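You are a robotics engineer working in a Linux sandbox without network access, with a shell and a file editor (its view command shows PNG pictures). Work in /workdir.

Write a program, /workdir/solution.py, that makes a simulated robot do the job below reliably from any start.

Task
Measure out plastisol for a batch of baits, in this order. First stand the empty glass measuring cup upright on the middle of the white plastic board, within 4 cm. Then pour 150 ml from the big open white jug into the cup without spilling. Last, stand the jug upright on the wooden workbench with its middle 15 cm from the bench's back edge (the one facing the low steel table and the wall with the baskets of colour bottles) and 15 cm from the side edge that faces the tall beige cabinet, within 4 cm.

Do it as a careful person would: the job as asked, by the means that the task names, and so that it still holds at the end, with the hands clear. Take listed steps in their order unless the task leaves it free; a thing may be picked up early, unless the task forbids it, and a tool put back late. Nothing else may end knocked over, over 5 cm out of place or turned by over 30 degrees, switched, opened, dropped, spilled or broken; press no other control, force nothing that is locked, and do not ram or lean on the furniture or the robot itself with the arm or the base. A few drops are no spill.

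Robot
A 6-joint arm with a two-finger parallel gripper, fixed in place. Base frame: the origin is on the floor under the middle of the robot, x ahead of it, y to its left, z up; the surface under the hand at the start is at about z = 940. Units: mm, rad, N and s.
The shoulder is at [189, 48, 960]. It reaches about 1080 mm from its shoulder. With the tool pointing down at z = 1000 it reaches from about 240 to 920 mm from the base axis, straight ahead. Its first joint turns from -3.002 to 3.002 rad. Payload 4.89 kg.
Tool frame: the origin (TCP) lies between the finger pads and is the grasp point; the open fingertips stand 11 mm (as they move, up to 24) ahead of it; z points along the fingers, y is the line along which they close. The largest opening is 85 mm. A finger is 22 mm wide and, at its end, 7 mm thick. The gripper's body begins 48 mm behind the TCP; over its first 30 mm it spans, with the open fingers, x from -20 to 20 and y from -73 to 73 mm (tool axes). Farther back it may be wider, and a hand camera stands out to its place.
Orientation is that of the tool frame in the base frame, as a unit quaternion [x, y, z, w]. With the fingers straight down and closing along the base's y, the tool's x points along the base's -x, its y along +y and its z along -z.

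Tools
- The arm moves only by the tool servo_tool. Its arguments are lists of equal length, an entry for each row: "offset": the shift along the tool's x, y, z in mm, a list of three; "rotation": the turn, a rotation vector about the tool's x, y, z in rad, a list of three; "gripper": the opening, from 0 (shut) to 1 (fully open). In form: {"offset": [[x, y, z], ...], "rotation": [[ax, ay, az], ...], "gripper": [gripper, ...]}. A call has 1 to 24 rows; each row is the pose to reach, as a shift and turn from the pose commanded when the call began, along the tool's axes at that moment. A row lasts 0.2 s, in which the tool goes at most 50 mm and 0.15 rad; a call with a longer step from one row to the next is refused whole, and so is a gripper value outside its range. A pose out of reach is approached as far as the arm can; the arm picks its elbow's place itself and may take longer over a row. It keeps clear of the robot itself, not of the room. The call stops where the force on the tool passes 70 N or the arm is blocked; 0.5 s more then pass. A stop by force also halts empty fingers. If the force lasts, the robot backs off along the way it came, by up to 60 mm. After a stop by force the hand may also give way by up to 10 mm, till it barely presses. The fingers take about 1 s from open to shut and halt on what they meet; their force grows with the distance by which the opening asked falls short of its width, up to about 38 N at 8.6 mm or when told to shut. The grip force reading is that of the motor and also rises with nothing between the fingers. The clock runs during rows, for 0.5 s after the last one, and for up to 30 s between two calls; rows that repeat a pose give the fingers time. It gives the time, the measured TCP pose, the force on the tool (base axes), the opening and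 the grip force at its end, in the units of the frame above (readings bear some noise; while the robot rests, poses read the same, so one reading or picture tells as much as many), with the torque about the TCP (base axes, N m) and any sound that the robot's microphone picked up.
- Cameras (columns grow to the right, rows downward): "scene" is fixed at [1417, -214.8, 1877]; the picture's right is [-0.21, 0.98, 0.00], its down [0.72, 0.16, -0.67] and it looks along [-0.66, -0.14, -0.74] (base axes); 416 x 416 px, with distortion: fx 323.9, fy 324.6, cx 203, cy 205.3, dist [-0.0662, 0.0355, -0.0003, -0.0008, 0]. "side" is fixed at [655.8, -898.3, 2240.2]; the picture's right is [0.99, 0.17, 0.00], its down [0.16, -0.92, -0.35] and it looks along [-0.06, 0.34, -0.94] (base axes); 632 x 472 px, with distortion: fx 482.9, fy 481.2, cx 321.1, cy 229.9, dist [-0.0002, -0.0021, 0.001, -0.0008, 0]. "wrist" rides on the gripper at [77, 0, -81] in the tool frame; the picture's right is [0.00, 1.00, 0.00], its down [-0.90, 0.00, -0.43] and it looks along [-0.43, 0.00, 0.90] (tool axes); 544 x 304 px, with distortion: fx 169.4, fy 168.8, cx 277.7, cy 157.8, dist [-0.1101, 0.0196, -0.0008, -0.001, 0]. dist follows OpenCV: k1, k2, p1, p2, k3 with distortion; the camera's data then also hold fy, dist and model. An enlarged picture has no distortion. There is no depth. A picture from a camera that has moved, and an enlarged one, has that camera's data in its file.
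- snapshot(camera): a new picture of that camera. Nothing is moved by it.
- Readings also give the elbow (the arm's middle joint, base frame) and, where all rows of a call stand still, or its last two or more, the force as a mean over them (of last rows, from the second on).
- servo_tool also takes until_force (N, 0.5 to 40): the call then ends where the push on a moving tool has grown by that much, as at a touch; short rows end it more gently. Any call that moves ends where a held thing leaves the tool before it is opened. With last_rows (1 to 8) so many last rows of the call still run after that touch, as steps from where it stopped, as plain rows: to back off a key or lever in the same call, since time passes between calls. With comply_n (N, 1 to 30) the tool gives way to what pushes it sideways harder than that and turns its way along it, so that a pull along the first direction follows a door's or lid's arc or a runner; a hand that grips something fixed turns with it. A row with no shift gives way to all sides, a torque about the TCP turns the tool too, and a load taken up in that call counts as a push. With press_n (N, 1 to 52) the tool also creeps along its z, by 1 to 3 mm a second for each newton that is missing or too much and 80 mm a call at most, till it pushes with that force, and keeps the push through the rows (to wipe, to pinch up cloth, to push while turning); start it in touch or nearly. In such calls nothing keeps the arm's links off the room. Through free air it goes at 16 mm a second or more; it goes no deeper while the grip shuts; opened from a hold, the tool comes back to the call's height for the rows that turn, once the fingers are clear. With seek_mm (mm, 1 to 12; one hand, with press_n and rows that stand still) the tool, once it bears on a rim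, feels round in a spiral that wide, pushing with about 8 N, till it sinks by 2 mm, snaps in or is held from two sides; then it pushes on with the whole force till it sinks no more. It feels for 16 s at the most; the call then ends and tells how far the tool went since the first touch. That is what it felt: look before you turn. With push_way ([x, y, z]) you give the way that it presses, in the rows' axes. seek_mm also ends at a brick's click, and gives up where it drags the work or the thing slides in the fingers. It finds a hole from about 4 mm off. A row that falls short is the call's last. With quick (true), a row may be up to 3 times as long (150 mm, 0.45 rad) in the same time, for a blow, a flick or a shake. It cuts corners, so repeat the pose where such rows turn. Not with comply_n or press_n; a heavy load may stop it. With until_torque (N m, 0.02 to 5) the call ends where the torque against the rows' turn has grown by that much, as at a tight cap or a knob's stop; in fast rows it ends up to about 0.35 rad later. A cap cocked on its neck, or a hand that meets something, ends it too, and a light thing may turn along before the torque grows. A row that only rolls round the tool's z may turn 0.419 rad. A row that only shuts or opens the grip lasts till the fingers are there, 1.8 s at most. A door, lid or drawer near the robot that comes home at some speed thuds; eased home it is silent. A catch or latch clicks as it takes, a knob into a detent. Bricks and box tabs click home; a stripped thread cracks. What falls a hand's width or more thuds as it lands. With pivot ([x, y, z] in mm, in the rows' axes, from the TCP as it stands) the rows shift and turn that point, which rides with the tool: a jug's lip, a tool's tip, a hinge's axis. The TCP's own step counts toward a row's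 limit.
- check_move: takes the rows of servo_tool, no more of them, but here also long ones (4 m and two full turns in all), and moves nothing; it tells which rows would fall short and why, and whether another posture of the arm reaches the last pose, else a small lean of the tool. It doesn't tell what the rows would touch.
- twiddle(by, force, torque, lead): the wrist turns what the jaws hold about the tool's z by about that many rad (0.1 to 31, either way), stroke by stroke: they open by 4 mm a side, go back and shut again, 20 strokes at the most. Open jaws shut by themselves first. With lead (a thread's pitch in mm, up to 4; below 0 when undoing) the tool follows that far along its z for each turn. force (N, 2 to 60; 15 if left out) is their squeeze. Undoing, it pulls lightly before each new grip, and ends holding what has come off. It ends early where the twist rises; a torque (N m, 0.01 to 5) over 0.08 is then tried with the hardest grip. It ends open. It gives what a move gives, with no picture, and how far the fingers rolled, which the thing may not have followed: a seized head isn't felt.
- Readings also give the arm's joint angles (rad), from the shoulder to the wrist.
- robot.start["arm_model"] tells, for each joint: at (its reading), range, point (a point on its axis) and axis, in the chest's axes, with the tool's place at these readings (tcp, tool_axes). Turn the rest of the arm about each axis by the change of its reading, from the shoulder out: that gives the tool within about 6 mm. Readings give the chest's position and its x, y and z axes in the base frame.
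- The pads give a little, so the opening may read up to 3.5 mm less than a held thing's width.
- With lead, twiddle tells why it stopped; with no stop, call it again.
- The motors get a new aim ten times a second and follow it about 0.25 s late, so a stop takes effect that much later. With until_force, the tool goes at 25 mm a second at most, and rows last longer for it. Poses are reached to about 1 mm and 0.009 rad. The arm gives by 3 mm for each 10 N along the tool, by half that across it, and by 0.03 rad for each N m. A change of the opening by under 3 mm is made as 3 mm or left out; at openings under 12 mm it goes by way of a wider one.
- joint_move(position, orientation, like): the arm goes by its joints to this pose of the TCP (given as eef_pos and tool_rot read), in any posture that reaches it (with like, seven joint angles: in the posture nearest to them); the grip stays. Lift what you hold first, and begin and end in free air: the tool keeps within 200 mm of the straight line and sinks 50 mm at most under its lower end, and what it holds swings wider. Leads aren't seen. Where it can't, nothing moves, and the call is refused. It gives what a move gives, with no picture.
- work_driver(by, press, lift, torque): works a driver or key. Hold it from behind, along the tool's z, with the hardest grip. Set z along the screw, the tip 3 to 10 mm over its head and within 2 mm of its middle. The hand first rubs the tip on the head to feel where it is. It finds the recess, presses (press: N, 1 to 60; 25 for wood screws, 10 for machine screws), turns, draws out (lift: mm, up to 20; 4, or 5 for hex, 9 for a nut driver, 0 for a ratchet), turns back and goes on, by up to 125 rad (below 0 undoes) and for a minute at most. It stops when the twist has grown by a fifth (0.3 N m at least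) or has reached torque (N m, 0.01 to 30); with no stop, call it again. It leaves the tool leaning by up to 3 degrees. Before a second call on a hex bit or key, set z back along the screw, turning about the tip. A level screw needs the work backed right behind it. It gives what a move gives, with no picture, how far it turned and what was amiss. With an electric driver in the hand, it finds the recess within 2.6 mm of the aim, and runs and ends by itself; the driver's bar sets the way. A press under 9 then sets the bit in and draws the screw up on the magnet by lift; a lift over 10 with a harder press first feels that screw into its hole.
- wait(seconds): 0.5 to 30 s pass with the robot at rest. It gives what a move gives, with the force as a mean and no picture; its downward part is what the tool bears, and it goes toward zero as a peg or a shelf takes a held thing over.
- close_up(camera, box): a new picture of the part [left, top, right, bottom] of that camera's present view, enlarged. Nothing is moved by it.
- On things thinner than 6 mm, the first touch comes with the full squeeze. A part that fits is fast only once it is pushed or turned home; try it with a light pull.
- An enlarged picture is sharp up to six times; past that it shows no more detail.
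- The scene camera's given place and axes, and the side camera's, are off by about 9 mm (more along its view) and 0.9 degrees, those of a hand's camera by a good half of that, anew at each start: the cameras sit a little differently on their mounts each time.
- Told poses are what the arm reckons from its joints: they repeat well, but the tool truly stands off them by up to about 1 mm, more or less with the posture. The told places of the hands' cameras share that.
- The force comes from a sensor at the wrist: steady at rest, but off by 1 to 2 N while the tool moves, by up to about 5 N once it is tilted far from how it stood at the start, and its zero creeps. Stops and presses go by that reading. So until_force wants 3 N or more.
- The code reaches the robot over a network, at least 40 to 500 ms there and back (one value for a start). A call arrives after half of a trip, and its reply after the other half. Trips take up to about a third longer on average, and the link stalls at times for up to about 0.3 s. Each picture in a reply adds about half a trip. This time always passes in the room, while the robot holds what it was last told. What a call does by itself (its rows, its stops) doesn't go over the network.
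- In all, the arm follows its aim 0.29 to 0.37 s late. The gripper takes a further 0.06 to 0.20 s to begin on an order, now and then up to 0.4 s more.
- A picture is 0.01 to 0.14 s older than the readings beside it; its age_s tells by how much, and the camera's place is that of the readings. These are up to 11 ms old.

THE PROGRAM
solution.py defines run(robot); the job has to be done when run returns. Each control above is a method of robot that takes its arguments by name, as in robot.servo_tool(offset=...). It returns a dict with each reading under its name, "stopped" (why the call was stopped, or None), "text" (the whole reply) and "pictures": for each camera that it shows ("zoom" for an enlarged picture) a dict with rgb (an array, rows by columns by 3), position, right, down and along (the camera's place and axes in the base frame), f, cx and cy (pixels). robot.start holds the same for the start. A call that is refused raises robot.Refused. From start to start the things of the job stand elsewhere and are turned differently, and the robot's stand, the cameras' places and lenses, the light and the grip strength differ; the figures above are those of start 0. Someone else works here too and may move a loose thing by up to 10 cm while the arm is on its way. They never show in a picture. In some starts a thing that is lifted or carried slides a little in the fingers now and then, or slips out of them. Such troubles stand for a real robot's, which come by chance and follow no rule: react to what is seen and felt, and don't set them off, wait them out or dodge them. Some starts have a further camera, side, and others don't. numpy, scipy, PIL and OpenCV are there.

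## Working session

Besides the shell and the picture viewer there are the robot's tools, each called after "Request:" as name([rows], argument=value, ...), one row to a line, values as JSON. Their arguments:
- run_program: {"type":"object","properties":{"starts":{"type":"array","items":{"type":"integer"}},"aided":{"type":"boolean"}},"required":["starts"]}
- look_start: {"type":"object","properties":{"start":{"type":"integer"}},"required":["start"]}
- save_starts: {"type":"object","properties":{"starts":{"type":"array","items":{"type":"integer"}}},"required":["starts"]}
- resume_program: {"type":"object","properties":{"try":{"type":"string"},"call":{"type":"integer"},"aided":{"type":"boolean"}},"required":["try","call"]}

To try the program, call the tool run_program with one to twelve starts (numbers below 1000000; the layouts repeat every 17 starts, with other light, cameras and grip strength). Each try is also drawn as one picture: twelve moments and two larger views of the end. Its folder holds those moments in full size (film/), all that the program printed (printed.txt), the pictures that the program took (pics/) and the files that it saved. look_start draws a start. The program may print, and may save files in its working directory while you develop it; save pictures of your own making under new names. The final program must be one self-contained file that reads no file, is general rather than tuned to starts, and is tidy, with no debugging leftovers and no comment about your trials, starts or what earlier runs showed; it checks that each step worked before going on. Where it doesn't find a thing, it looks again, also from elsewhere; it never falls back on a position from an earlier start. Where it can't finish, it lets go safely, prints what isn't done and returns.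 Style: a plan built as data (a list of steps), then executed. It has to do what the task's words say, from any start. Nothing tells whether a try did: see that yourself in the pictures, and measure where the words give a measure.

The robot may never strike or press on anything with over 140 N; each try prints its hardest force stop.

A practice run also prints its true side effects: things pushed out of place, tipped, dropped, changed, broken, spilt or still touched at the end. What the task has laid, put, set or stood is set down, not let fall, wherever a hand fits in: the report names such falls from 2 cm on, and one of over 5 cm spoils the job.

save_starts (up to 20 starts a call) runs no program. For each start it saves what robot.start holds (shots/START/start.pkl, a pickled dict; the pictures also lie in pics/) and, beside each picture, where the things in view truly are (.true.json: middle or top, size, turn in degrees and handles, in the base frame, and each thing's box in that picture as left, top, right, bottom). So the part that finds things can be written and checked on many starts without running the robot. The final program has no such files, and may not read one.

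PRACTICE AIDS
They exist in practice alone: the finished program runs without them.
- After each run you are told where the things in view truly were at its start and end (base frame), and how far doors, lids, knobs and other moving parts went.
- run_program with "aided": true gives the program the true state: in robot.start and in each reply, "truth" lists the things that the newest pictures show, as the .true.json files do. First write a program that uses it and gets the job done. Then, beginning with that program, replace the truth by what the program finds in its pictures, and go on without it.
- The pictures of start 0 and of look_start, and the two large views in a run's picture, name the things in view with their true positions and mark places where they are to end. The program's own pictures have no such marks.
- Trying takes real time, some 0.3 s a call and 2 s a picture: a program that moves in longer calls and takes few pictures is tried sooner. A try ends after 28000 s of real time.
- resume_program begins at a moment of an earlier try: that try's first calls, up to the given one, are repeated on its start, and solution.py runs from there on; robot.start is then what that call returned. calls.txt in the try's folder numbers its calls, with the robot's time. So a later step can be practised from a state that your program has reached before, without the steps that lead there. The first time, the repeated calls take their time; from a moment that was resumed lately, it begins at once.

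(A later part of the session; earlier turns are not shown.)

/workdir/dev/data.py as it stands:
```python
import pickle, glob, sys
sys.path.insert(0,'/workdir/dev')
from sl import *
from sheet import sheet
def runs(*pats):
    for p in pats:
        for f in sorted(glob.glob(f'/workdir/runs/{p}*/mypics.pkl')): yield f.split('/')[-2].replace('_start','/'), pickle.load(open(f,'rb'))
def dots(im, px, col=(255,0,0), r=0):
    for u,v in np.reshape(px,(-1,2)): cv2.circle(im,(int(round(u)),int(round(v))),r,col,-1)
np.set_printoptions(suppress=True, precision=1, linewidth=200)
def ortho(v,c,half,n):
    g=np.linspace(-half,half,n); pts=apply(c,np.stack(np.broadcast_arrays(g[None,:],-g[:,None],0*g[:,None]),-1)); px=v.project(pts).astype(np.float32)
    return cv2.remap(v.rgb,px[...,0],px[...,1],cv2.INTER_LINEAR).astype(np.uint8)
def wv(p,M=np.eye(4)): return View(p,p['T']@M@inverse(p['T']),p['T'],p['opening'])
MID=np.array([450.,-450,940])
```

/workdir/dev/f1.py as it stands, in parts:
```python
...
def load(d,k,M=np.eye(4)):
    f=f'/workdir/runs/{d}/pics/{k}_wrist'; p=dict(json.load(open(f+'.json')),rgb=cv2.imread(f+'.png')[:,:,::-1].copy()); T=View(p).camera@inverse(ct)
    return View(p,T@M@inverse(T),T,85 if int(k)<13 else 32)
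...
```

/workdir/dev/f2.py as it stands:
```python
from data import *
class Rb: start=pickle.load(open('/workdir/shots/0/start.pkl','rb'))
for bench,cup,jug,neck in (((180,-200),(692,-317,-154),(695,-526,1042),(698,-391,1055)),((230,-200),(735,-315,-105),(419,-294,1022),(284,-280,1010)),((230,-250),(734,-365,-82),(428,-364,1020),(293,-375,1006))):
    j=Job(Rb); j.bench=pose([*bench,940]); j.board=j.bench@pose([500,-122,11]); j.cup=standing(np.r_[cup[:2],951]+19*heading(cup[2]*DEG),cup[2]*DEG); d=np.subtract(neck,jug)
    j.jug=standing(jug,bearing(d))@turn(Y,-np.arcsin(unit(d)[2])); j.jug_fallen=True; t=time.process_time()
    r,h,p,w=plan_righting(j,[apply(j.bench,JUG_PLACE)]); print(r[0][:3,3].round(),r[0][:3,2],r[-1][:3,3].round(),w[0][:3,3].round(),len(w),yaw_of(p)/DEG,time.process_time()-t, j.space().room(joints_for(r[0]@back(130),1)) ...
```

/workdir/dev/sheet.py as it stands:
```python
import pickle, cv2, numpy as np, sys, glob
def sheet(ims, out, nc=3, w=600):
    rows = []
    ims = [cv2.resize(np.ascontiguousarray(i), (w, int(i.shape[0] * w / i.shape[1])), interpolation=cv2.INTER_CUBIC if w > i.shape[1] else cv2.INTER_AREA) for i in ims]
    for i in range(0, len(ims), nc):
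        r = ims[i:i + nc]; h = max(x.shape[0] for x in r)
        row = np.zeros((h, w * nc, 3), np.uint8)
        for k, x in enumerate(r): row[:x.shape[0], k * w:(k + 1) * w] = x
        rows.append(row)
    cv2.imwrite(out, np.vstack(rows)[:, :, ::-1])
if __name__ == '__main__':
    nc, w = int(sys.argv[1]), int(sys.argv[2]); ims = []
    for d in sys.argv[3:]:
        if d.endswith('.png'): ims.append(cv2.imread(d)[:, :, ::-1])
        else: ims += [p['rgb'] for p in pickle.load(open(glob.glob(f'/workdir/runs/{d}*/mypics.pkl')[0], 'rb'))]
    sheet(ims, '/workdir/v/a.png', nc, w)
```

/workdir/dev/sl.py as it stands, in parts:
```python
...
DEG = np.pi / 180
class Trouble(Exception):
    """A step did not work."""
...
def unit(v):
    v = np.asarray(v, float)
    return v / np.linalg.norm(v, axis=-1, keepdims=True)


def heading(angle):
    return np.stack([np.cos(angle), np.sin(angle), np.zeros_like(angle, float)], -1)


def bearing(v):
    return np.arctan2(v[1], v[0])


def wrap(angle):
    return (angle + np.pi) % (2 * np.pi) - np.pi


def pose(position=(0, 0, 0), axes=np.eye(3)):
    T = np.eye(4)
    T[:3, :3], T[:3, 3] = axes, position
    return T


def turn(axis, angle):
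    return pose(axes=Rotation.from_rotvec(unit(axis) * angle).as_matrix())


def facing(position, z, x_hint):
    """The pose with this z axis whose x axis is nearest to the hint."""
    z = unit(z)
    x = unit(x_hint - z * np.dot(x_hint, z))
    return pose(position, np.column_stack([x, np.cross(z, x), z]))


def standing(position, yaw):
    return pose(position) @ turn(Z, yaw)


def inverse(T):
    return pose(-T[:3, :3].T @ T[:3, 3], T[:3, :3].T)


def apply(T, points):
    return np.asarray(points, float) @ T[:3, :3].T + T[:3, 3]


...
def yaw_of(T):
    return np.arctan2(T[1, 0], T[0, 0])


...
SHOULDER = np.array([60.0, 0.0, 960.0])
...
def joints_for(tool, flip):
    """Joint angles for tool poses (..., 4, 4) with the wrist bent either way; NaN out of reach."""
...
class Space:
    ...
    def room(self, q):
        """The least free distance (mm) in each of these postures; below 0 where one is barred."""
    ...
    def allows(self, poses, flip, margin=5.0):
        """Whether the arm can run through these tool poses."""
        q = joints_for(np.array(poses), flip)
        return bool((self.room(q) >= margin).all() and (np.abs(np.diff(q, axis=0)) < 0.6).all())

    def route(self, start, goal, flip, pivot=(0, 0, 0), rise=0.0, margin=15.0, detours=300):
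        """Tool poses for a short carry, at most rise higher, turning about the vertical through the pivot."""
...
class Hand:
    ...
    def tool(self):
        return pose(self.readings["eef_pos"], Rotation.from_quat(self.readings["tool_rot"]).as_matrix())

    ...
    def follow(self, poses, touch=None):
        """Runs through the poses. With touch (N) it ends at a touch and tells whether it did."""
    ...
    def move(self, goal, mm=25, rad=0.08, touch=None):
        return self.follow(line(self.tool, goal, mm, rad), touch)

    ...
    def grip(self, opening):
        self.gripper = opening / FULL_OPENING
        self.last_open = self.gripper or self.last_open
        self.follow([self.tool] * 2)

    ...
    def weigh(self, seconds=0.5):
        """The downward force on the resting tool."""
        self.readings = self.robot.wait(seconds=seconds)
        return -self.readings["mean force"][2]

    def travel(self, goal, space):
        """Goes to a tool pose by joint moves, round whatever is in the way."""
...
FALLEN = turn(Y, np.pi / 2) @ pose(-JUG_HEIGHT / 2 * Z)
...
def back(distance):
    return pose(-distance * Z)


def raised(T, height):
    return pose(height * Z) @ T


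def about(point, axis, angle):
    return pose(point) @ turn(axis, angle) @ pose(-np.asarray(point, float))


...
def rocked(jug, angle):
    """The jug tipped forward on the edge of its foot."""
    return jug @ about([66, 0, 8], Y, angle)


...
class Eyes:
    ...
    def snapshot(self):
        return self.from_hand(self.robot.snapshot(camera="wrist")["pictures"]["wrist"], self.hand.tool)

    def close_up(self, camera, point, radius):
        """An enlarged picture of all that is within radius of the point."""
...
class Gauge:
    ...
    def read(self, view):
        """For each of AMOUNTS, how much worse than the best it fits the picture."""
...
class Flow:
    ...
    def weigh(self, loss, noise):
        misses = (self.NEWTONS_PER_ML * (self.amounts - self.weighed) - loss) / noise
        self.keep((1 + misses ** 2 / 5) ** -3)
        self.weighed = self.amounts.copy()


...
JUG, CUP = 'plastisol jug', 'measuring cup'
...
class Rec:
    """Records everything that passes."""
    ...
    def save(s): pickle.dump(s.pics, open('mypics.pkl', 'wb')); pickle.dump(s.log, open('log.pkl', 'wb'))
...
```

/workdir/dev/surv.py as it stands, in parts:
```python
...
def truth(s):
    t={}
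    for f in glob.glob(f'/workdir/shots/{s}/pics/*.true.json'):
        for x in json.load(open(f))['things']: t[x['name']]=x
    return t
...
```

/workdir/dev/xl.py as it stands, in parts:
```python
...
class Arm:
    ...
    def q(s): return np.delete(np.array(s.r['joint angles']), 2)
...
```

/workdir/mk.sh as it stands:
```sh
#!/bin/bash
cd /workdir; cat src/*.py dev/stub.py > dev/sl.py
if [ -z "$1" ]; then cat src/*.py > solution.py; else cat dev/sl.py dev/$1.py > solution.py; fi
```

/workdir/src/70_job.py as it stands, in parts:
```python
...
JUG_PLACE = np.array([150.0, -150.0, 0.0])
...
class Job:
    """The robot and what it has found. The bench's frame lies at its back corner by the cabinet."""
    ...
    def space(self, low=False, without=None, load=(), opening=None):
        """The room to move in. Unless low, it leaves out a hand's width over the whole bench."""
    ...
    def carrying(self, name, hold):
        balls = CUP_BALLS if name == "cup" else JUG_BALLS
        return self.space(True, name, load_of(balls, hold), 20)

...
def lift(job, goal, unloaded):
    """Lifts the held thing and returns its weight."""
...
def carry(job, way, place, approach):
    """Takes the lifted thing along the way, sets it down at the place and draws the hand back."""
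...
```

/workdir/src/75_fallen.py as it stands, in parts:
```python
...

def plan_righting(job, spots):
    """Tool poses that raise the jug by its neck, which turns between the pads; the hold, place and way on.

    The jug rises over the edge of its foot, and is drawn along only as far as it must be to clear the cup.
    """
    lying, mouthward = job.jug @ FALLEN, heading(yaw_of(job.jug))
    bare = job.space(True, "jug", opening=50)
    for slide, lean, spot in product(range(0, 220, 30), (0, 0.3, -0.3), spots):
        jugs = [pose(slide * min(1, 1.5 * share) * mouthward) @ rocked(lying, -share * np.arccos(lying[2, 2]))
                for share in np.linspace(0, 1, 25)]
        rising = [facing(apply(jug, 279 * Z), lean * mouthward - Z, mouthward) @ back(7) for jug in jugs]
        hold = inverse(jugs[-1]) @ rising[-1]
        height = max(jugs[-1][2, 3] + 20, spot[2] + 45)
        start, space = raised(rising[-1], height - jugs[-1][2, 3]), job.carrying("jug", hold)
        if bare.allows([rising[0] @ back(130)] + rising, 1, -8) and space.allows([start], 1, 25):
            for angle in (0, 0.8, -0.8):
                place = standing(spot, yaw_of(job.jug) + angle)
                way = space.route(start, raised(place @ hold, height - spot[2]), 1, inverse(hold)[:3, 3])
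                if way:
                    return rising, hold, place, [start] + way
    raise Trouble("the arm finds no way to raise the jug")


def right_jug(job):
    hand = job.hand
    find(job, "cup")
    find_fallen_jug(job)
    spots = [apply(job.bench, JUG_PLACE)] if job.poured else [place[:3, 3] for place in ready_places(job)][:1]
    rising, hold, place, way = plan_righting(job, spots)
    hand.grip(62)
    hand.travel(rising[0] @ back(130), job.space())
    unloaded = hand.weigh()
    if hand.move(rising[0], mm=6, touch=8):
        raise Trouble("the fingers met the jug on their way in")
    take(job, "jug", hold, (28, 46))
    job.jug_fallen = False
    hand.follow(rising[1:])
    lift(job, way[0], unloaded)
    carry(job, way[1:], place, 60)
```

```bash
cd /workdir/dev; cat > f3.py <<'E'
exec(open('f2.py').read().split('    r,h,p,w')[0]+'''
    lying, m = j.jug @ FALLEN, heading(yaw_of(j.jug)); bare=j.space(True,"jug",opening=50)
    for lean in (0,.3,-.3):
        jugs=[rocked(lying,-s*np.arccos(lying[2,2])) for s in np.linspace(0,1,5)]
        r=[facing(apply(J,279*Z),lean*m-Z,m)@back(7) for J in jugs]; q=joints_for(np.array(r),1); print(lean,bare.room(q).round(),q[:,5].round(2))
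''')
E
python f3.py; python -c "
import pickle; print([j['range'] for j in pickle.load(open('/workdir/shots/0/start.pkl','rb'))['arm_model']['joints']])"
```

```text
0 [  -8.   81. -999. -999. -999.] [0.9 0.8 0.7 0.7 0.6]
0.3 [  -8. -999. -999. -999. -999.] [0.8 0.7 0.7 0.6 0.5]
-0.3 [  -8.   67.  -16. -999. -999.] [0.9 0.9 0.8 0.7 0.6]
0 [46. 63. 45. 72. 74.] [-1.2 -1.1 -0.9 -0.7 -0.6]
0.3 [43. 44. 48. 47. 32.] [-1.  -0.9 -0.8 -0.6 -0.5]
-0.3 [46. 63. 50. 46. 93.] [-1.4 -1.2 -1.  -0.8 -0.7]
0 [42. 53. 50. 71. 71.] [-1.4 -1.3 -1.1 -1.  -0.8]
0.3 [  42.   42.   42.   42. -999.] [-1.2 -1.1 -1.  -0.9 -0.7]
-0.3 [42. 61. 48. 61. 96.] [-1.6 -1.5 -1.3 -1.1 -0.9]Traceback (most recent call last):
  File "<string>", line 2, in <module>
    import pickle; print([j['range'] for j in pickle.load(open('/workdir/shots/0/start.pkl','rb'))['arm_model']['joints']])
                                              ~~~~~~~~~~~~~~~~~~~~~~~~~~~~~~~~~~~~~~~~~~~~~~~~~~~~~~~~~~~~~~~~~^^^^^^^^^^
KeyError: 'joints'
```

```bash
cd /workdir/dev; python - <<'E'
s=open('../src/75_fallen.py').read(); a=s.index('def plan_righting'); b=s.index('def right_jug')
open('../src/75_fallen.py','w').write(s[:a]+'''def raising(fallen, spin, slide, lean):
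    """Tool poses that raise the jug over the edge of its foot, its neck turning between the pads.

    On the way the jug is spun and drawn along, and the tool comes to lean. Also returns the last hold.
    """
    lying, poses = fallen @ FALLEN, []
    for share in np.linspace(0, 1, 37):
        later = np.interp(share, [0.2, 0.75], [0, 1])
        mouthward = heading(yaw_of(fallen) + later * spin)
        jug = (pose(slide * min(1, 1.5 * share) * mouthward) @ about(lying[:3, 3], Z, later * spin)
               @ rocked(lying, -share * np.arccos(lying[2, 2])))
        poses.append(facing(apply(jug, 276 * Z), later * lean * mouthward - Z, mouthward) @ back(8))
    return poses, inverse(jug) @ poses[-1]


def plan_righting(job, spots):
    """The raising that drags the jug least, its hold, a place at one of the spots and the way there."""
    bare = job.space(True, "jug", opening=50)
    inward = wrap(bearing(SHOULDER - (job.jug @ FALLEN)[:3, 3]) - yaw_of(job.jug))
    for slide, spin, lean, spot in product(range(0, 220, 30), (0, inward), (0, -0.3, -0.6), spots):
        rising, hold = raising(job.jug, spin, slide, lean)
        foot = (rising[-1] @ inverse(hold))[2, 3]
        height = max(foot + 20, spot[2] + 45)
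        start, space = raised(rising[-1], height - foot), job.carrying("jug", hold)
        if bare.allows([rising[0] @ back(130)] + rising, 1, -8) and space.allows([start], 1, 25):
            for angle in (0, 0.8, -0.8):
                place = standing(spot, yaw_of(job.jug) + spin + angle)
                way = space.route(start, raised(place @ hold, height - spot[2]), 1, inverse(hold)[:3, 3])
                if way:
                    return rising, hold, place, [start] + way
    raise Trouble("the arm finds no way to raise the jug")


'''+s[b:])
E
cd ..; ./mk.sh d8; cd dev; sed -i 's/r\[0\]\[:3,2\]/r[-1][:3,2]/' f2.py; python f2.py
```

```text
[ 698. -395. 1063.] [ 0.4 -0.4 -0.9] [ 663. -638. 1238.] [ 663. -638. 1268.] 39 133.34971254621104 0.11437506099999994 [54.6]
[ 288. -280. 1018.] [ 0.  0. -1.] [ 565. -309. 1244.] [ 565. -309. 1269.] 17 174.07937928595322 0.06985514100000001 [35.9]
[ 297. -375. 1014.] [ 0.  0. -1.] [ 546. -354. 1244.] [ 546. -354. 1269.] 16 -175.34174589032438 0.0975524929999999 [34.5]
```

Request:
resume_program(try="074_start228", call=105, aided=true)

```text
start 228: the program ran to its end; ended at 277 s after 76 calls; force stops 0; side effects: grub was pushed out of place; jug was dropped, not set down; picture: runs/075_start228/film.png
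truly, at the start (base frame, mm): measuring cup middle [270.0, -450.0, 998.0], turned 0.0 degrees; white board top [680.0, -322.0, 950.0], turned 0.0 degrees; plastisol jug middle [287.0, -286.0, 1084.0], turned 17.0 degrees; workbench top top [670.0, -580.0, 940.0], turned 0.0 degrees
truly, at the end (base frame, mm): measuring cup middle [692.0, -317.0, 1009.0], turned -154.0 degrees; white board top [680.0, -322.0, 950.0], turned 0.0 degrees; plastisol jug middle [646.0, -626.0, 1097.0], turned 82.0 degrees; workbench top top [670.0, -580.0, 940.0], turned 0.0 degrees; olive grub middle [583.0, -572.0, 949.0], turned 37.0 degrees; lime stonefly middle [510.0, -595.0, 948.0]; lime stonefly middle [507.0, -626.0, 948.0]; olive grub middle [606.0, -612.0, 948.0], turned 2.0 degrees; olive grub middle [607.0, -632.0, 948.0], turned 4.0 degrees; lime stonefly middle [507.0, -654.0, 948.0]
fallen [ 690. -599. 1040.] [ 685. -735. 1030.] 0.35
fallen [ 695. -528. 1041.] [ 700. -393. 1055.] 0.46
taken [ 700. -398. 1064.] 38.0 [-0.2, 1.0, 1.5] [-0.22, -0.04, 0.0] (array([  -1., -135.,  -24.]), [920.0, 1161.0])
Could not stand the fallen jug up again: stopped in row 4: the held thing left the tool; the commanded pose is now the measured one.
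release [ 592. -566. 1243.] 0.0 [-0.2, 1.0, 0.3] [-0.15, 0.0, 0.02] (array([  54.,  -60., -146.]), [953.0, 1241.0])
Could not stand the jug 15 cm from the bench's back and side edges: the jug is not where it was.
release [ 587. -524. 1318.] 62.4 [0.2, 0.3, -1.2] [-0.13, 0.01, 0.03] (array([  59., -102., -221.]), [953.0, 1241.0])
Could not stand the jug 15 cm from the bench's back and side edges: the arm finds no way to carry the jug.
release [ 571. -580. 1309.] 62.4 [-0.4, -0.2, 0.0] [-0.01, -0.03, 0.06] (array([  75.,  -46., -212.]), [953.0, 1241.0])
Not done: stand the jug 15 cm from the bench's back and side edges; check both places and take the hand away. The cup holds about 148 ml.
```

```bash
cd /workdir/dev; cat > d9.py <<'E'
def run(robot):
    R = Rec(robot); R.start = dict(robot.start, pictures={c: robot.snapshot(camera=c)['pictures'][c] for c in ('scene', 'wrist')})
    np.set_printoptions(suppress=True, precision=1)
    j = Job(R); h = j.hand; bench,cup,jug,neck = (180,-200),(692,-317,-154),(695,-526,1041),(699,-391,1052)
    j.bench=pose([*bench,940]); j.board=j.bench@pose([500,-122,11]); j.cup=standing(np.r_[cup[:2],951]+19*heading(cup[2]*DEG),cup[2]*DEG); d=np.subtract(neck,jug)
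    j.jug=standing(jug,bearing(d))@turn(Y,-np.arcsin(unit(d)[2]))@pose(2*X); j.jug_fallen=True
    rising, hold, place, way = plan_righting(j,[apply(j.bench,JUG_PLACE)])
    def tell(tag):
        j.eyes.close_up('scene', h.tool[:3, 3] - 40 * Z, 150); t = R.truth.get(JUG); c = np.array(t['centre']) - apply(h.tool, 8 * Z)
        print(tag, h.opening, h.readings['gripper_force'], h.readings['contact_force'], h.readings['wrist_torque'], t['centre'], 'd %.0f tilt %.0f' % (np.linalg.norm(c) + 144, np.arccos(-unit(c)[2]) / DEG))
    try:
        h.grip(62); h.travel(rising[0] @ back(130), j.space()); un = h.weigh(); print(h.move(rising[0], mm=6, touch=8)); tell('in')
        h.grip(34.5); tell('grip')
        for k in range(1, 37, 6): h.follow(rising[k:k + 6]); tell(k + 5)
        h.grip(0); tell('hard'); h.last_open = 62 / 85; j.held, j.hold, j.jug_fallen = 'jug', hold, False
        lift(j, way[0], un); tell('lifted'); carry(j, way[1:], place, 60)
    except Trouble as t: print(t); tell('trouble')
    finally: R.save()
E
cd ..; ./mk.sh d9
```

```text
(no output)
```

Request:
resume_program(try="074_start228", call=105, aided=true)

```text
start 228: the program ran to its end; ended at 205 s after 30 calls; force stops 0; side effects: jug tipped; jug was dropped, not set down; picture: runs/076_start228/film.png
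truly, at the start (base frame, mm): measuring cup middle [270.0, -450.0, 998.0], turned 0.0 degrees; white board top [680.0, -322.0, 950.0], turned 0.0 degrees; plastisol jug middle [287.0, -286.0, 1084.0], turned 17.0 degrees; workbench top top [670.0, -580.0, 940.0], turned 0.0 degrees
truly, at the end (base frame, mm): measuring cup middle [692.0, -317.0, 1009.0], turned -154.0 degrees; white board top [680.0, -322.0, 950.0], turned 0.0 degrees; plastisol jug middle [696.0, -529.0, 1040.0], turned 7.0 degrees; workbench top top [670.0, -580.0, 940.0], turned 0.0 degrees; olive grub middle [673.0, -666.0, 949.0], turned 4.0 degrees; olive grub middle [607.0, -632.0, 949.0], turned 4.0 degrees; olive grub middle [675.0, -686.0, 949.0], turned 3.0 degrees; olive grub middle [603.0, -652.0, 949.0], turned 1.0 degrees; olive grub middle [606.0, -612.0, 949.0], turned 2.0 degrees; olive grub middle [601.0, -671.0, 949.0], turned 2.0 degrees; olive grub middle [608.0, -593.0, 949.0], turned 3.0 degrees; olive grub middle [670.0, -706.0, 949.0], turned 13.0 degrees; olive grub middle [600.0, -691.0, 949.0], turned 2.0 degrees; olive grub middle [672.0, -725.0, 949.0], turned 0.0 degrees; olive grub middle [601.0, -711.0, 949.0], turned 1.0 degrees; olive grub middle [672.0, -745.0, 949.0], turned 2.0 degrees
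True
in 62.0 0.4 [-0.2, -1.1, 0.1] [0.01, 0.08, 0.05] [695.0, -526.0, 1041.0] d 281 tilt 77
grip 35.6 2.5 [0.4, 0.7, 0.9] [0.05, 0.06, 0.03] [695.0, -528.0, 1040.0] d 283 tilt 76
6 34.8 0.1 [0.2, 0.1, -0.5] [-0.03, 0.04, 0.0] [696.0, -529.0, 1040.0] d 293 tilt 61
12 34.8 0.0 [-0.5, 0.8, -0.5] [-0.12, -0.07, 0.02] [696.0, -529.0, 1040.0] d 314 tilt 42
18 34.8 0.1 [0.2, 0.1, -0.8] [-0.06, 0.03, 0.03] [696.0, -529.0, 1040.0] d 342 tilt 32
24 34.8 0.1 [0.6, 0.8, 0.1] [-0.12, 0.1, 0.01] [696.0, -529.0, 1040.0] d 364 tilt 29
30 34.8 0.1 [-0.2, 1.0, 0.3] [-0.16, 0.01, 0.01] [696.0, -529.0, 1040.0] d 367 tilt 26
36 34.8 0.0 [-0.7, 0.9, 0.7] [-0.1, -0.04, 0.05] [696.0, -529.0, 1040.0] d 369 tilt 31
hard 0.0 28.1 [-0.6, 0.5, 0.4] [-0.08, -0.04, 0.07] [696.0, -529.0, 1040.0] d 369 tilt 31
the jug did not come up with the hand
trouble 0.0 28.4 [0.1, 0.5, -0.3] [-0.12, 0.0, 0.03] [696.0, -529.0, 1040.0] d 393 tilt 28
```

```bash
cd /workdir/dev; python sheet.py 5 300 076
```

```text
(no output)
```

```bash
cd /workdir; ls; ls src; wc -l src/*; cat mk.sh; grep -n "def follow" -A70 src/20_arm.py src/30_hand.py | head -130
```

```text
dev
mk.sh
mont.py
pics
runs
shots
solution.py
src
start0
tab.py
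v
10_geometry.py
20_arm.py
30_hand.py
35_things.py
40_views.py
50_finding.py
60_gauge.py
70_job.py
75_fallen.py
80_pour.py
90_plan.py
  104 src/10_geometry.py
  202 src/20_arm.py
  104 src/30_hand.py
   96 src/35_things.py
   78 src/40_views.py
  266 src/50_finding.py
  145 src/60_gauge.py
  422 src/70_job.py
   62 src/75_fallen.py
  125 src/80_pour.py
   95 src/90_plan.py
 1699 total
#!/bin/bash
cd /workdir; cat src/*.py dev/stub.py > dev/sl.py
if [ -z "$1" ]; then cat src/*.py > solution.py; else cat dev/sl.py dev/$1.py > solution.py; fi
src/30_hand.py:24:    def follow(self, poses, touch=None):
src/30_hand.py-25-        """Runs through the poses. With touch (N) it ends at a touch and tells whether it did."""
src/30_hand.py-26-        options = {"until_force": touch} if touch else {}
src/30_hand.py-27-        poses = [P for A, B in zip([self.tool] + poses, poses) for P in line(A, B, 49, 0.148)]
src/30_hand.py-28-        hitches = 0
src/30_hand.py-29-        while poses:
src/30_hand.py-30-            rows = [inverse(self.tool) @ P for P in poses[:24]]
src/30_hand.py-31-            self.readings = self.robot.servo_tool(offset=[row[:3, 3].tolist() for row in rows],
src/30_hand.py-32-                                                  rotation=[rotvec(row).tolist() for row in rows],
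src/30_hand.py-33-                                                  gripper=[self.gripper] * len(rows), **options)
src/30_hand.py-34-            stop = self.readings["stopped"]
src/30_hand.py-35-            if stop and touch and "force" in stop:
src/30_hand.py-36-                return True
src/30_hand.py-37-            if stop:
src/30_hand.py-38-                raise Trouble(stop)
src/30_hand.py-39-            passed = len(rows)
src/30_hand.py-40-            if "out of reach" in self.readings["text"]:
src/30_hand.py-41-                # Where the wrist is stretched, a row may fall just short, which ends the call.
src/30_hand.py-42-                miss, passed = min((farness(self.tool, P), k + 1) for k, P in enumerate(poses[:24]))
src/30_hand.py-43-                hitches += 1
src/30_hand.py-44-                if miss > 14 or hitches > 2:
src/30_hand.py-45-                    raise Trouble("a pose was out of reach")
src/30_hand.py-46-            poses = poses[passed:]
src/30_hand.py-47-        return False
src/30_hand.py-48-
src/30_hand.py-49-    def move(self, goal, mm=25, rad=0.08, touch=None):
src/30_hand.py-50-        return self.follow(line(self.tool, goal, mm, rad), touch)
src/30_hand.py-51-
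src/30_hand.py-52-    def sweep(self, poses, flips, pace=1.0):
src/30_hand.py-53-        """Runs along closely spaced poses in as few rows as the arm can follow."""
src/30_hand.py-54-        poses = [self.tool] + list(poses)
src/30_hand.py-55-        q = joints_for(np.array(poses[1:]), flips)
src/30_hand.py-56-        joint_steps = np.r_[0, np.abs(np.diff(q, axis=0)).max(1)]
src/30_hand.py-57-        steps = np.array([gap(A, B) for A, B in zip(poses, poses[1:])])
src/30_hand.py-58-        effort = np.r_[0, np.cumsum(np.c_[steps / [42, 0.135], joint_steps / 0.25].max(1))] / pace
src/30_hand.py-59-        stops = np.linspace(0, effort[-1], 2 + int(effort[-1]))[1:]
src/30_hand.py-60-        rows = []
src/30_hand.py-61-        for at in np.interp(stops, effort, np.arange(len(poses))):
src/30_hand.py-62-            k = min(int(at), len(poses) - 2)
src/30_hand.py-63-            rows.append(partway(poses[k], poses[k + 1], at - k))
src/30_hand.py-64-        self.follow(rows)
src/30_hand.py-65-
src/30_hand.py-66-    def grip(self, opening):
src/30_hand.py-67-        self.gripper = opening / FULL_OPENING
src/30_hand.py-68-        self.last_open = self.gripper or self.last_open
src/30_hand.py-69-        self.follow([self.tool] * 2)
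src/30_hand.py-70-
src/30_hand.py-71-    def reopen(self):
src/30_hand.py-72-        self.grip(self.last_open * FULL_OPENING)
src/30_hand.py-73-
src/30_hand.py-74-    def weigh(self, seconds=0.5):
src/30_hand.py-75-        """The downward force on the resting tool."""
src/30_hand.py-76-        self.readings = self.robot.wait(seconds=seconds)
src/30_hand.py-77-        return -self.readings["mean force"][2]
src/30_hand.py-78-
src/30_hand.py-79-    def travel(self, goal, space):
src/30_hand.py-80-        """Goes to a tool pose by joint moves, round whatever is in the way."""
src/30_hand.py-81-        target = joints_for(goal, 1)
src/30_hand.py-82-        way = space.way(self.joints, target) if space.room(target)[0] > -10 else None
src/30_hand.py-83-        if way is None:
src/30_hand.py-84-            raise Trouble("the arm finds no free way")
src/30_hand.py-85-        for posture in way:
src/30_hand.py-86-            legs = 1 + int(np.abs(posture - self.joints).max() / 0.9)
src/30_hand.py-87-            for q in np.linspace(self.joints, posture, legs + 1)[1:]:
src/30_hand.py-88-                self.go_to_posture(q)
src/30_hand.py-89-
src/30_hand.py-90-    def go_to_posture(self, q):
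src/30_hand.py-91-        """Turns all joints evenly; by servo rows where the robot's own joint move declines."""
src/30_hand.py-92-        goal = tool_pose(q)
src/30_hand.py-93-        try:
src/30_hand.py-94-            self.readings = self.robot.joint_move(
```

```bash
cd /workdir; cat src/10_geometry.py src/30_hand.py src/35_things.py
```

```text
"""Measures out plastisol: the cup onto the board, 150 ml from the jug into it, the jug to its place.

The hand camera finds the things. The fixed camera and the wrist's force sensor meter the pour.
The steps are listed in PLAN, at the end of the file.
"""
import time
from collections import Counter, namedtuple
from itertools import combinations, product

import cv2
import numpy as np
from scipy import ndimage, optimize
from scipy.spatial.transform import Rotation

X, Y, Z = np.eye(3)
DEG = np.pi / 180


class Trouble(Exception):
    """A step did not work."""


# ---------------------------------------------------------------- poses (4 x 4, mm)

def unit(v):
    v = np.asarray(v, float)
    return v / np.linalg.norm(v, axis=-1, keepdims=True)


def heading(angle):
    return np.stack([np.cos(angle), np.sin(angle), np.zeros_like(angle, float)], -1)


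def bearing(v):
    return np.arctan2(v[1], v[0])


def wrap(angle):
    return (angle + np.pi) % (2 * np.pi) - np.pi


def pose(position=(0, 0, 0), axes=np.eye(3)):
    T = np.eye(4)
    T[:3, :3], T[:3, 3] = axes, position
    return T


def turn(axis, angle):
    return pose(axes=Rotation.from_rotvec(unit(axis) * angle).as_matrix())


def facing(position, z, x_hint):
    """The pose with this z axis whose x axis is nearest to the hint."""
    z = unit(z)
    x = unit(x_hint - z * np.dot(x_hint, z))
    return pose(position, np.column_stack([x, np.cross(z, x), z]))


def standing(position, yaw):
    return pose(position) @ turn(Z, yaw)


def inverse(T):
    return pose(-T[:3, :3].T @ T[:3, 3], T[:3, :3].T)


def apply(T, points):
    return np.asarray(points, float) @ T[:3, :3].T + T[:3, 3]


def rotvec(T):
    return Rotation.from_matrix(T[:3, :3]).as_rotvec()


def twist(shift, vector):
    return pose(shift, Rotation.from_rotvec(vector).as_matrix())


def yaw_of(T):
    return np.arctan2(T[1, 0], T[0, 0])


def gap(A, B):
    """Distance and angle between two poses."""
    D = inverse(A) @ B
    return np.linalg.norm(D[:3, 3]), np.linalg.norm(rotvec(D))


def farness(A, B):
    return np.dot(gap(A, B), [1, 150])


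def partway(A, B, share):
    D = inverse(A) @ B
    return A @ twist(D[:3, 3] * share, rotvec(D) * share)


def line(A, B, mm, rad):
    """Poses from A (left out) straight to B, no farther apart than mm and rad."""
    distance, angle = gap(A, B)
    count = max(1, int(np.ceil(max(distance / mm, angle / rad))))
    return [partway(A, B, k / count) for k in range(1, count + 1)]


class Hand:
    """The robot's controls, in terms of tool poses in the base frame."""

    def __init__(self, robot):
        self.robot, self.readings = robot, robot.start
        self.gripper = self.last_open = min(1.0, self.opening / FULL_OPENING)

    @property
    def tool(self):
        return pose(self.readings["eef_pos"], Rotation.from_quat(self.readings["tool_rot"]).as_matrix())

    @property
    def joints(self):
        return np.delete(self.readings["joint angles"], 2)

    @property
    def opening(self):
        return self.readings["opening"]

    @property
    def time(self):
        return self.readings["time"]

    def follow(self, poses, touch=None):
        """Runs through the poses. With touch (N) it ends at a touch and tells whether it did."""
        options = {"until_force": touch} if touch else {}
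        poses = [P for A, B in zip([self.tool] + poses, poses) for P in line(A, B, 49, 0.148)]
        hitches = 0
        while poses:
            rows = [inverse(self.tool) @ P for P in poses[:24]]
            self.readings = self.robot.servo_tool(offset=[row[:3, 3].tolist() for row in rows],
                                                  rotation=[rotvec(row).tolist() for row in rows],
                                                  gripper=[self.gripper] * len(rows), **options)
            stop = self.readings["stopped"]
            if stop and touch and "force" in stop:
                return True
            if stop:
                raise Trouble(stop)
            passed = len(rows)
            if "out of reach" in self.readings["text"]:
                # Where the wrist is stretched, a row may fall just short, which ends the call.
                miss, passed = min((farness(self.tool, P), k + 1) for k, P in enumerate(poses[:24]))
                hitches += 1
                if miss > 14 or hitches > 2:
                    raise Trouble("a pose was out of reach")
            poses = poses[passed:]
        return False

    def move(self, goal, mm=25, rad=0.08, touch=None):
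        return self.follow(line(self.tool, goal, mm, rad), touch)

    def sweep(self, poses, flips, pace=1.0):
        """Runs along closely spaced poses in as few rows as the arm can follow."""
        poses = [self.tool] + list(poses)
        q = joints_for(np.array(poses[1:]), flips)
        joint_steps = np.r_[0, np.abs(np.diff(q, axis=0)).max(1)]
        steps = np.array([gap(A, B) for A, B in zip(poses, poses[1:])])
        effort = np.r_[0, np.cumsum(np.c_[steps / [42, 0.135], joint_steps / 0.25].max(1))] / pace
        stops = np.linspace(0, effort[-1], 2 + int(effort[-1]))[1:]
        rows = []
        for at in np.interp(stops, effort, np.arange(len(poses))):
            k = min(int(at), len(poses) - 2)
            rows.append(partway(poses[k], poses[k + 1], at - k))
        self.follow(rows)

    def grip(self, opening):
        self.gripper = opening / FULL_OPENING
        self.last_open = self.gripper or self.last_open
        self.follow([self.tool] * 2)

    def reopen(self):
        self.grip(self.last_open * FULL_OPENING)

    def weigh(self, seconds=0.5):
        """The downward force on the resting tool."""
        self.readings = self.robot.wait(seconds=seconds)
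        return -self.readings["mean force"][2]

    def travel(self, goal, space):
        """Goes to a tool pose by joint moves, round whatever is in the way."""
        target = joints_for(goal, 1)
        way = space.way(self.joints, target) if space.room(target)[0] > -10 else None
        if way is None:
            raise Trouble("the arm finds no free way")
        for posture in way:
            legs = 1 + int(np.abs(posture - self.joints).max() / 0.9)
            for q in np.linspace(self.joints, posture, legs + 1)[1:]:
                self.go_to_posture(q)

    def go_to_posture(self, q):
        """Turns all joints evenly; by servo rows where the robot's own joint move declines."""
        goal = tool_pose(q)
        try:
            self.readings = self.robot.joint_move(
                position=goal[:3, 3].tolist(),
                orientation=Rotation.from_matrix(goal[:3, :3]).as_quat().tolist(),
                like=np.insert(q, 2, 0).tolist())
        except self.robot.Refused:
            postures = np.linspace(self.joints, q, 21)[1:]
            self.sweep(tool_pose(postures), np.sign(postures[:, 4]), pace=0.7)
        if self.readings["stopped"]:
            raise Trouble(self.readings["stopped"])


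# ---------------------------------------------------------------- the things
# A thing's frame lies in the middle of its foot, with z up and its handle towards -x.

CUP_HEIGHT, CUP_RIM_HEIGHT, CUP_RIM, CUP_FLOOR = 116.0, 108.0, 53.5, 6.1
CUP_MIDDLE = -8 * X
JUG_HEIGHT, JUG_RADIUS, JUG_NECK = 288.0, 74.5, 19.0
JUG_PROFILE = np.array([(0, 66), (8, 74.5), (175, 74.5), (200, 71), (221, 58), (250, 31),
                        (262, 19), (288, 19)])
# A fallen jug's frame lies in its middle, with x towards its mouth. This is the jug's own frame in it.
FALLEN = turn(Y, np.pi / 2) @ pose(-JUG_HEIGHT / 2 * Z)
BOARD_SIZE, BOARD_FIELD, BOARD_THICKNESS = np.array([400.0, 225.0]), np.array([290.0, 220.0]), 11.0


def ring(radius, height, count):
    return radius * heading(np.linspace(-np.pi, np.pi, count, endpoint=False)) + height * Z


CUP_BALLS = np.array([(0, 0, 58, 60), (3, 0, 100, 62), (-72, 0, 55, 20), (-70, 0, 90, 22)], float)
JUG_BALLS = np.vstack([np.c_[ring(55, 20, 12), [22] * 12],
                       [(0, 0, z, 78) for z in (78, 115, 150, 178)], (-15, 0, 245, 45)])
JUG_SKIN = np.vstack([ring(np.interp(z, *JUG_PROFILE.T), z, 24) for z in np.linspace(176, 288, 15)])
HAND_SKIN = np.vstack([ring(40, z, 24) for z in range(-100, -230, -10)]
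                      + [(-55, y, z) for y in (-17, 17) for z in (-84, -122)])


def load_of(balls, hold):
    """A held thing's balls in the tool frame. A hold is the tool's pose in the thing's frame."""
    return np.c_[apply(inverse(hold), balls[:, :3]), balls[:, 3]]


def back(distance):
    return pose(-distance * Z)


def raised(T, height):
    return pose(height * Z) @ T


def about(point, axis, angle):
    return pose(point) @ turn(axis, angle) @ pose(-np.asarray(point, float))


def rim_hold(angle, camera):
    """One finger deep inside the cup and one outside, at this angle from the spout."""
    out = heading(angle)
    down = unit(-Z - 0.09 * out)
    return facing(47 * out + CUP_HEIGHT * Z + 40 * down, down, camera * np.cross(out, Z))


def neck_hold(lean, camera):
    """The fingers on both sides of the jug's neck, clear of the handle."""
    return facing((JUG_HEIGHT + 6 * abs(lean)) * Z - 10 * lean * X, lean * X - Z, camera * X)


# Holds come in groups, the best first.
RIM_HOLDS = [[rim_hold(side * angle * DEG, camera) for side in (-1, 1) for camera in (1, -1)]
             for angle in (133, 95, 60)]
NECK_HOLDS = [[neck_hold(lean, camera) for lean in (0, 0.3, -0.3) for camera in (1, -1)]]

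# Fingers from above along the handle, deep in its recess. Tilted, the jug's neck bears on the knuckles.
HANDLE_LEAN = 14 * DEG
HANDLE_HOLD = facing([-53, 0, 215], -Z - np.tan(HANDLE_LEAN) * X, -X) @ back(24)
HANDLE_ENTRY = pose([-7, 0, 2]) @ HANDLE_HOLD


def sagged(angle, drop=0.0):
    """The handle hold once the level jug has slid down in the fingers, turning about its neck."""
    return about([-JUG_NECK, 0, JUG_HEIGHT], Y, angle) @ HANDLE_HOLD @ back(drop)


def rocked(jug, angle):
    """The jug tipped forward on the edge of its foot."""
    return jug @ about([66, 0, 8], Y, angle)


def swinging(place, tilts):
    """Tool poses that tilt the jug about a fixed TCP, so that only the wrist's bend goes through 0."""
    away = np.asarray(place) - SHOULDER
    poses = []
    for tilt in tilts:
        axes = (turn(Y, tilt) @ HANDLE_HOLD)[:3, :3]
        aside = (WRIST_OFFSET - HAND_LENGTH * axes[0, 2]) / np.hypot(away[0], away[1])
        base = np.arctan2(away[1], away[0]) - np.arcsin(min(aside, 1))
        poses.append(standing(place, base - np.pi / 2) @ pose(axes=axes))
    return poses


def pouring(cup, azimuth, tilt, roll, hold):
    """The tool pose that has the jug's lip over the cup, as low as the hand and the jug allow."""
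    lip = apply(cup, CUP_HEIGHT * Z) - 4 * heading(azimuth)
    jug = standing(lip, azimuth) @ turn(Y, tilt) @ pose([1 - JUG_NECK, 0, -JUG_HEIGHT]) @ turn(Z, roll)
    x, y, z = apply(inverse(cup), np.vstack([apply(jug, JUG_SKIN), apply(jug @ hold, HAND_SKIN)])).T
    beside = np.minimum(np.hypot(x, y) - 60, np.hypot(x - np.clip(x, -80, 55), y) - 14)
    return raised(jug, np.max(CUP_HEIGHT + 9 - z - np.maximum(beside, 0))) @ hold
```

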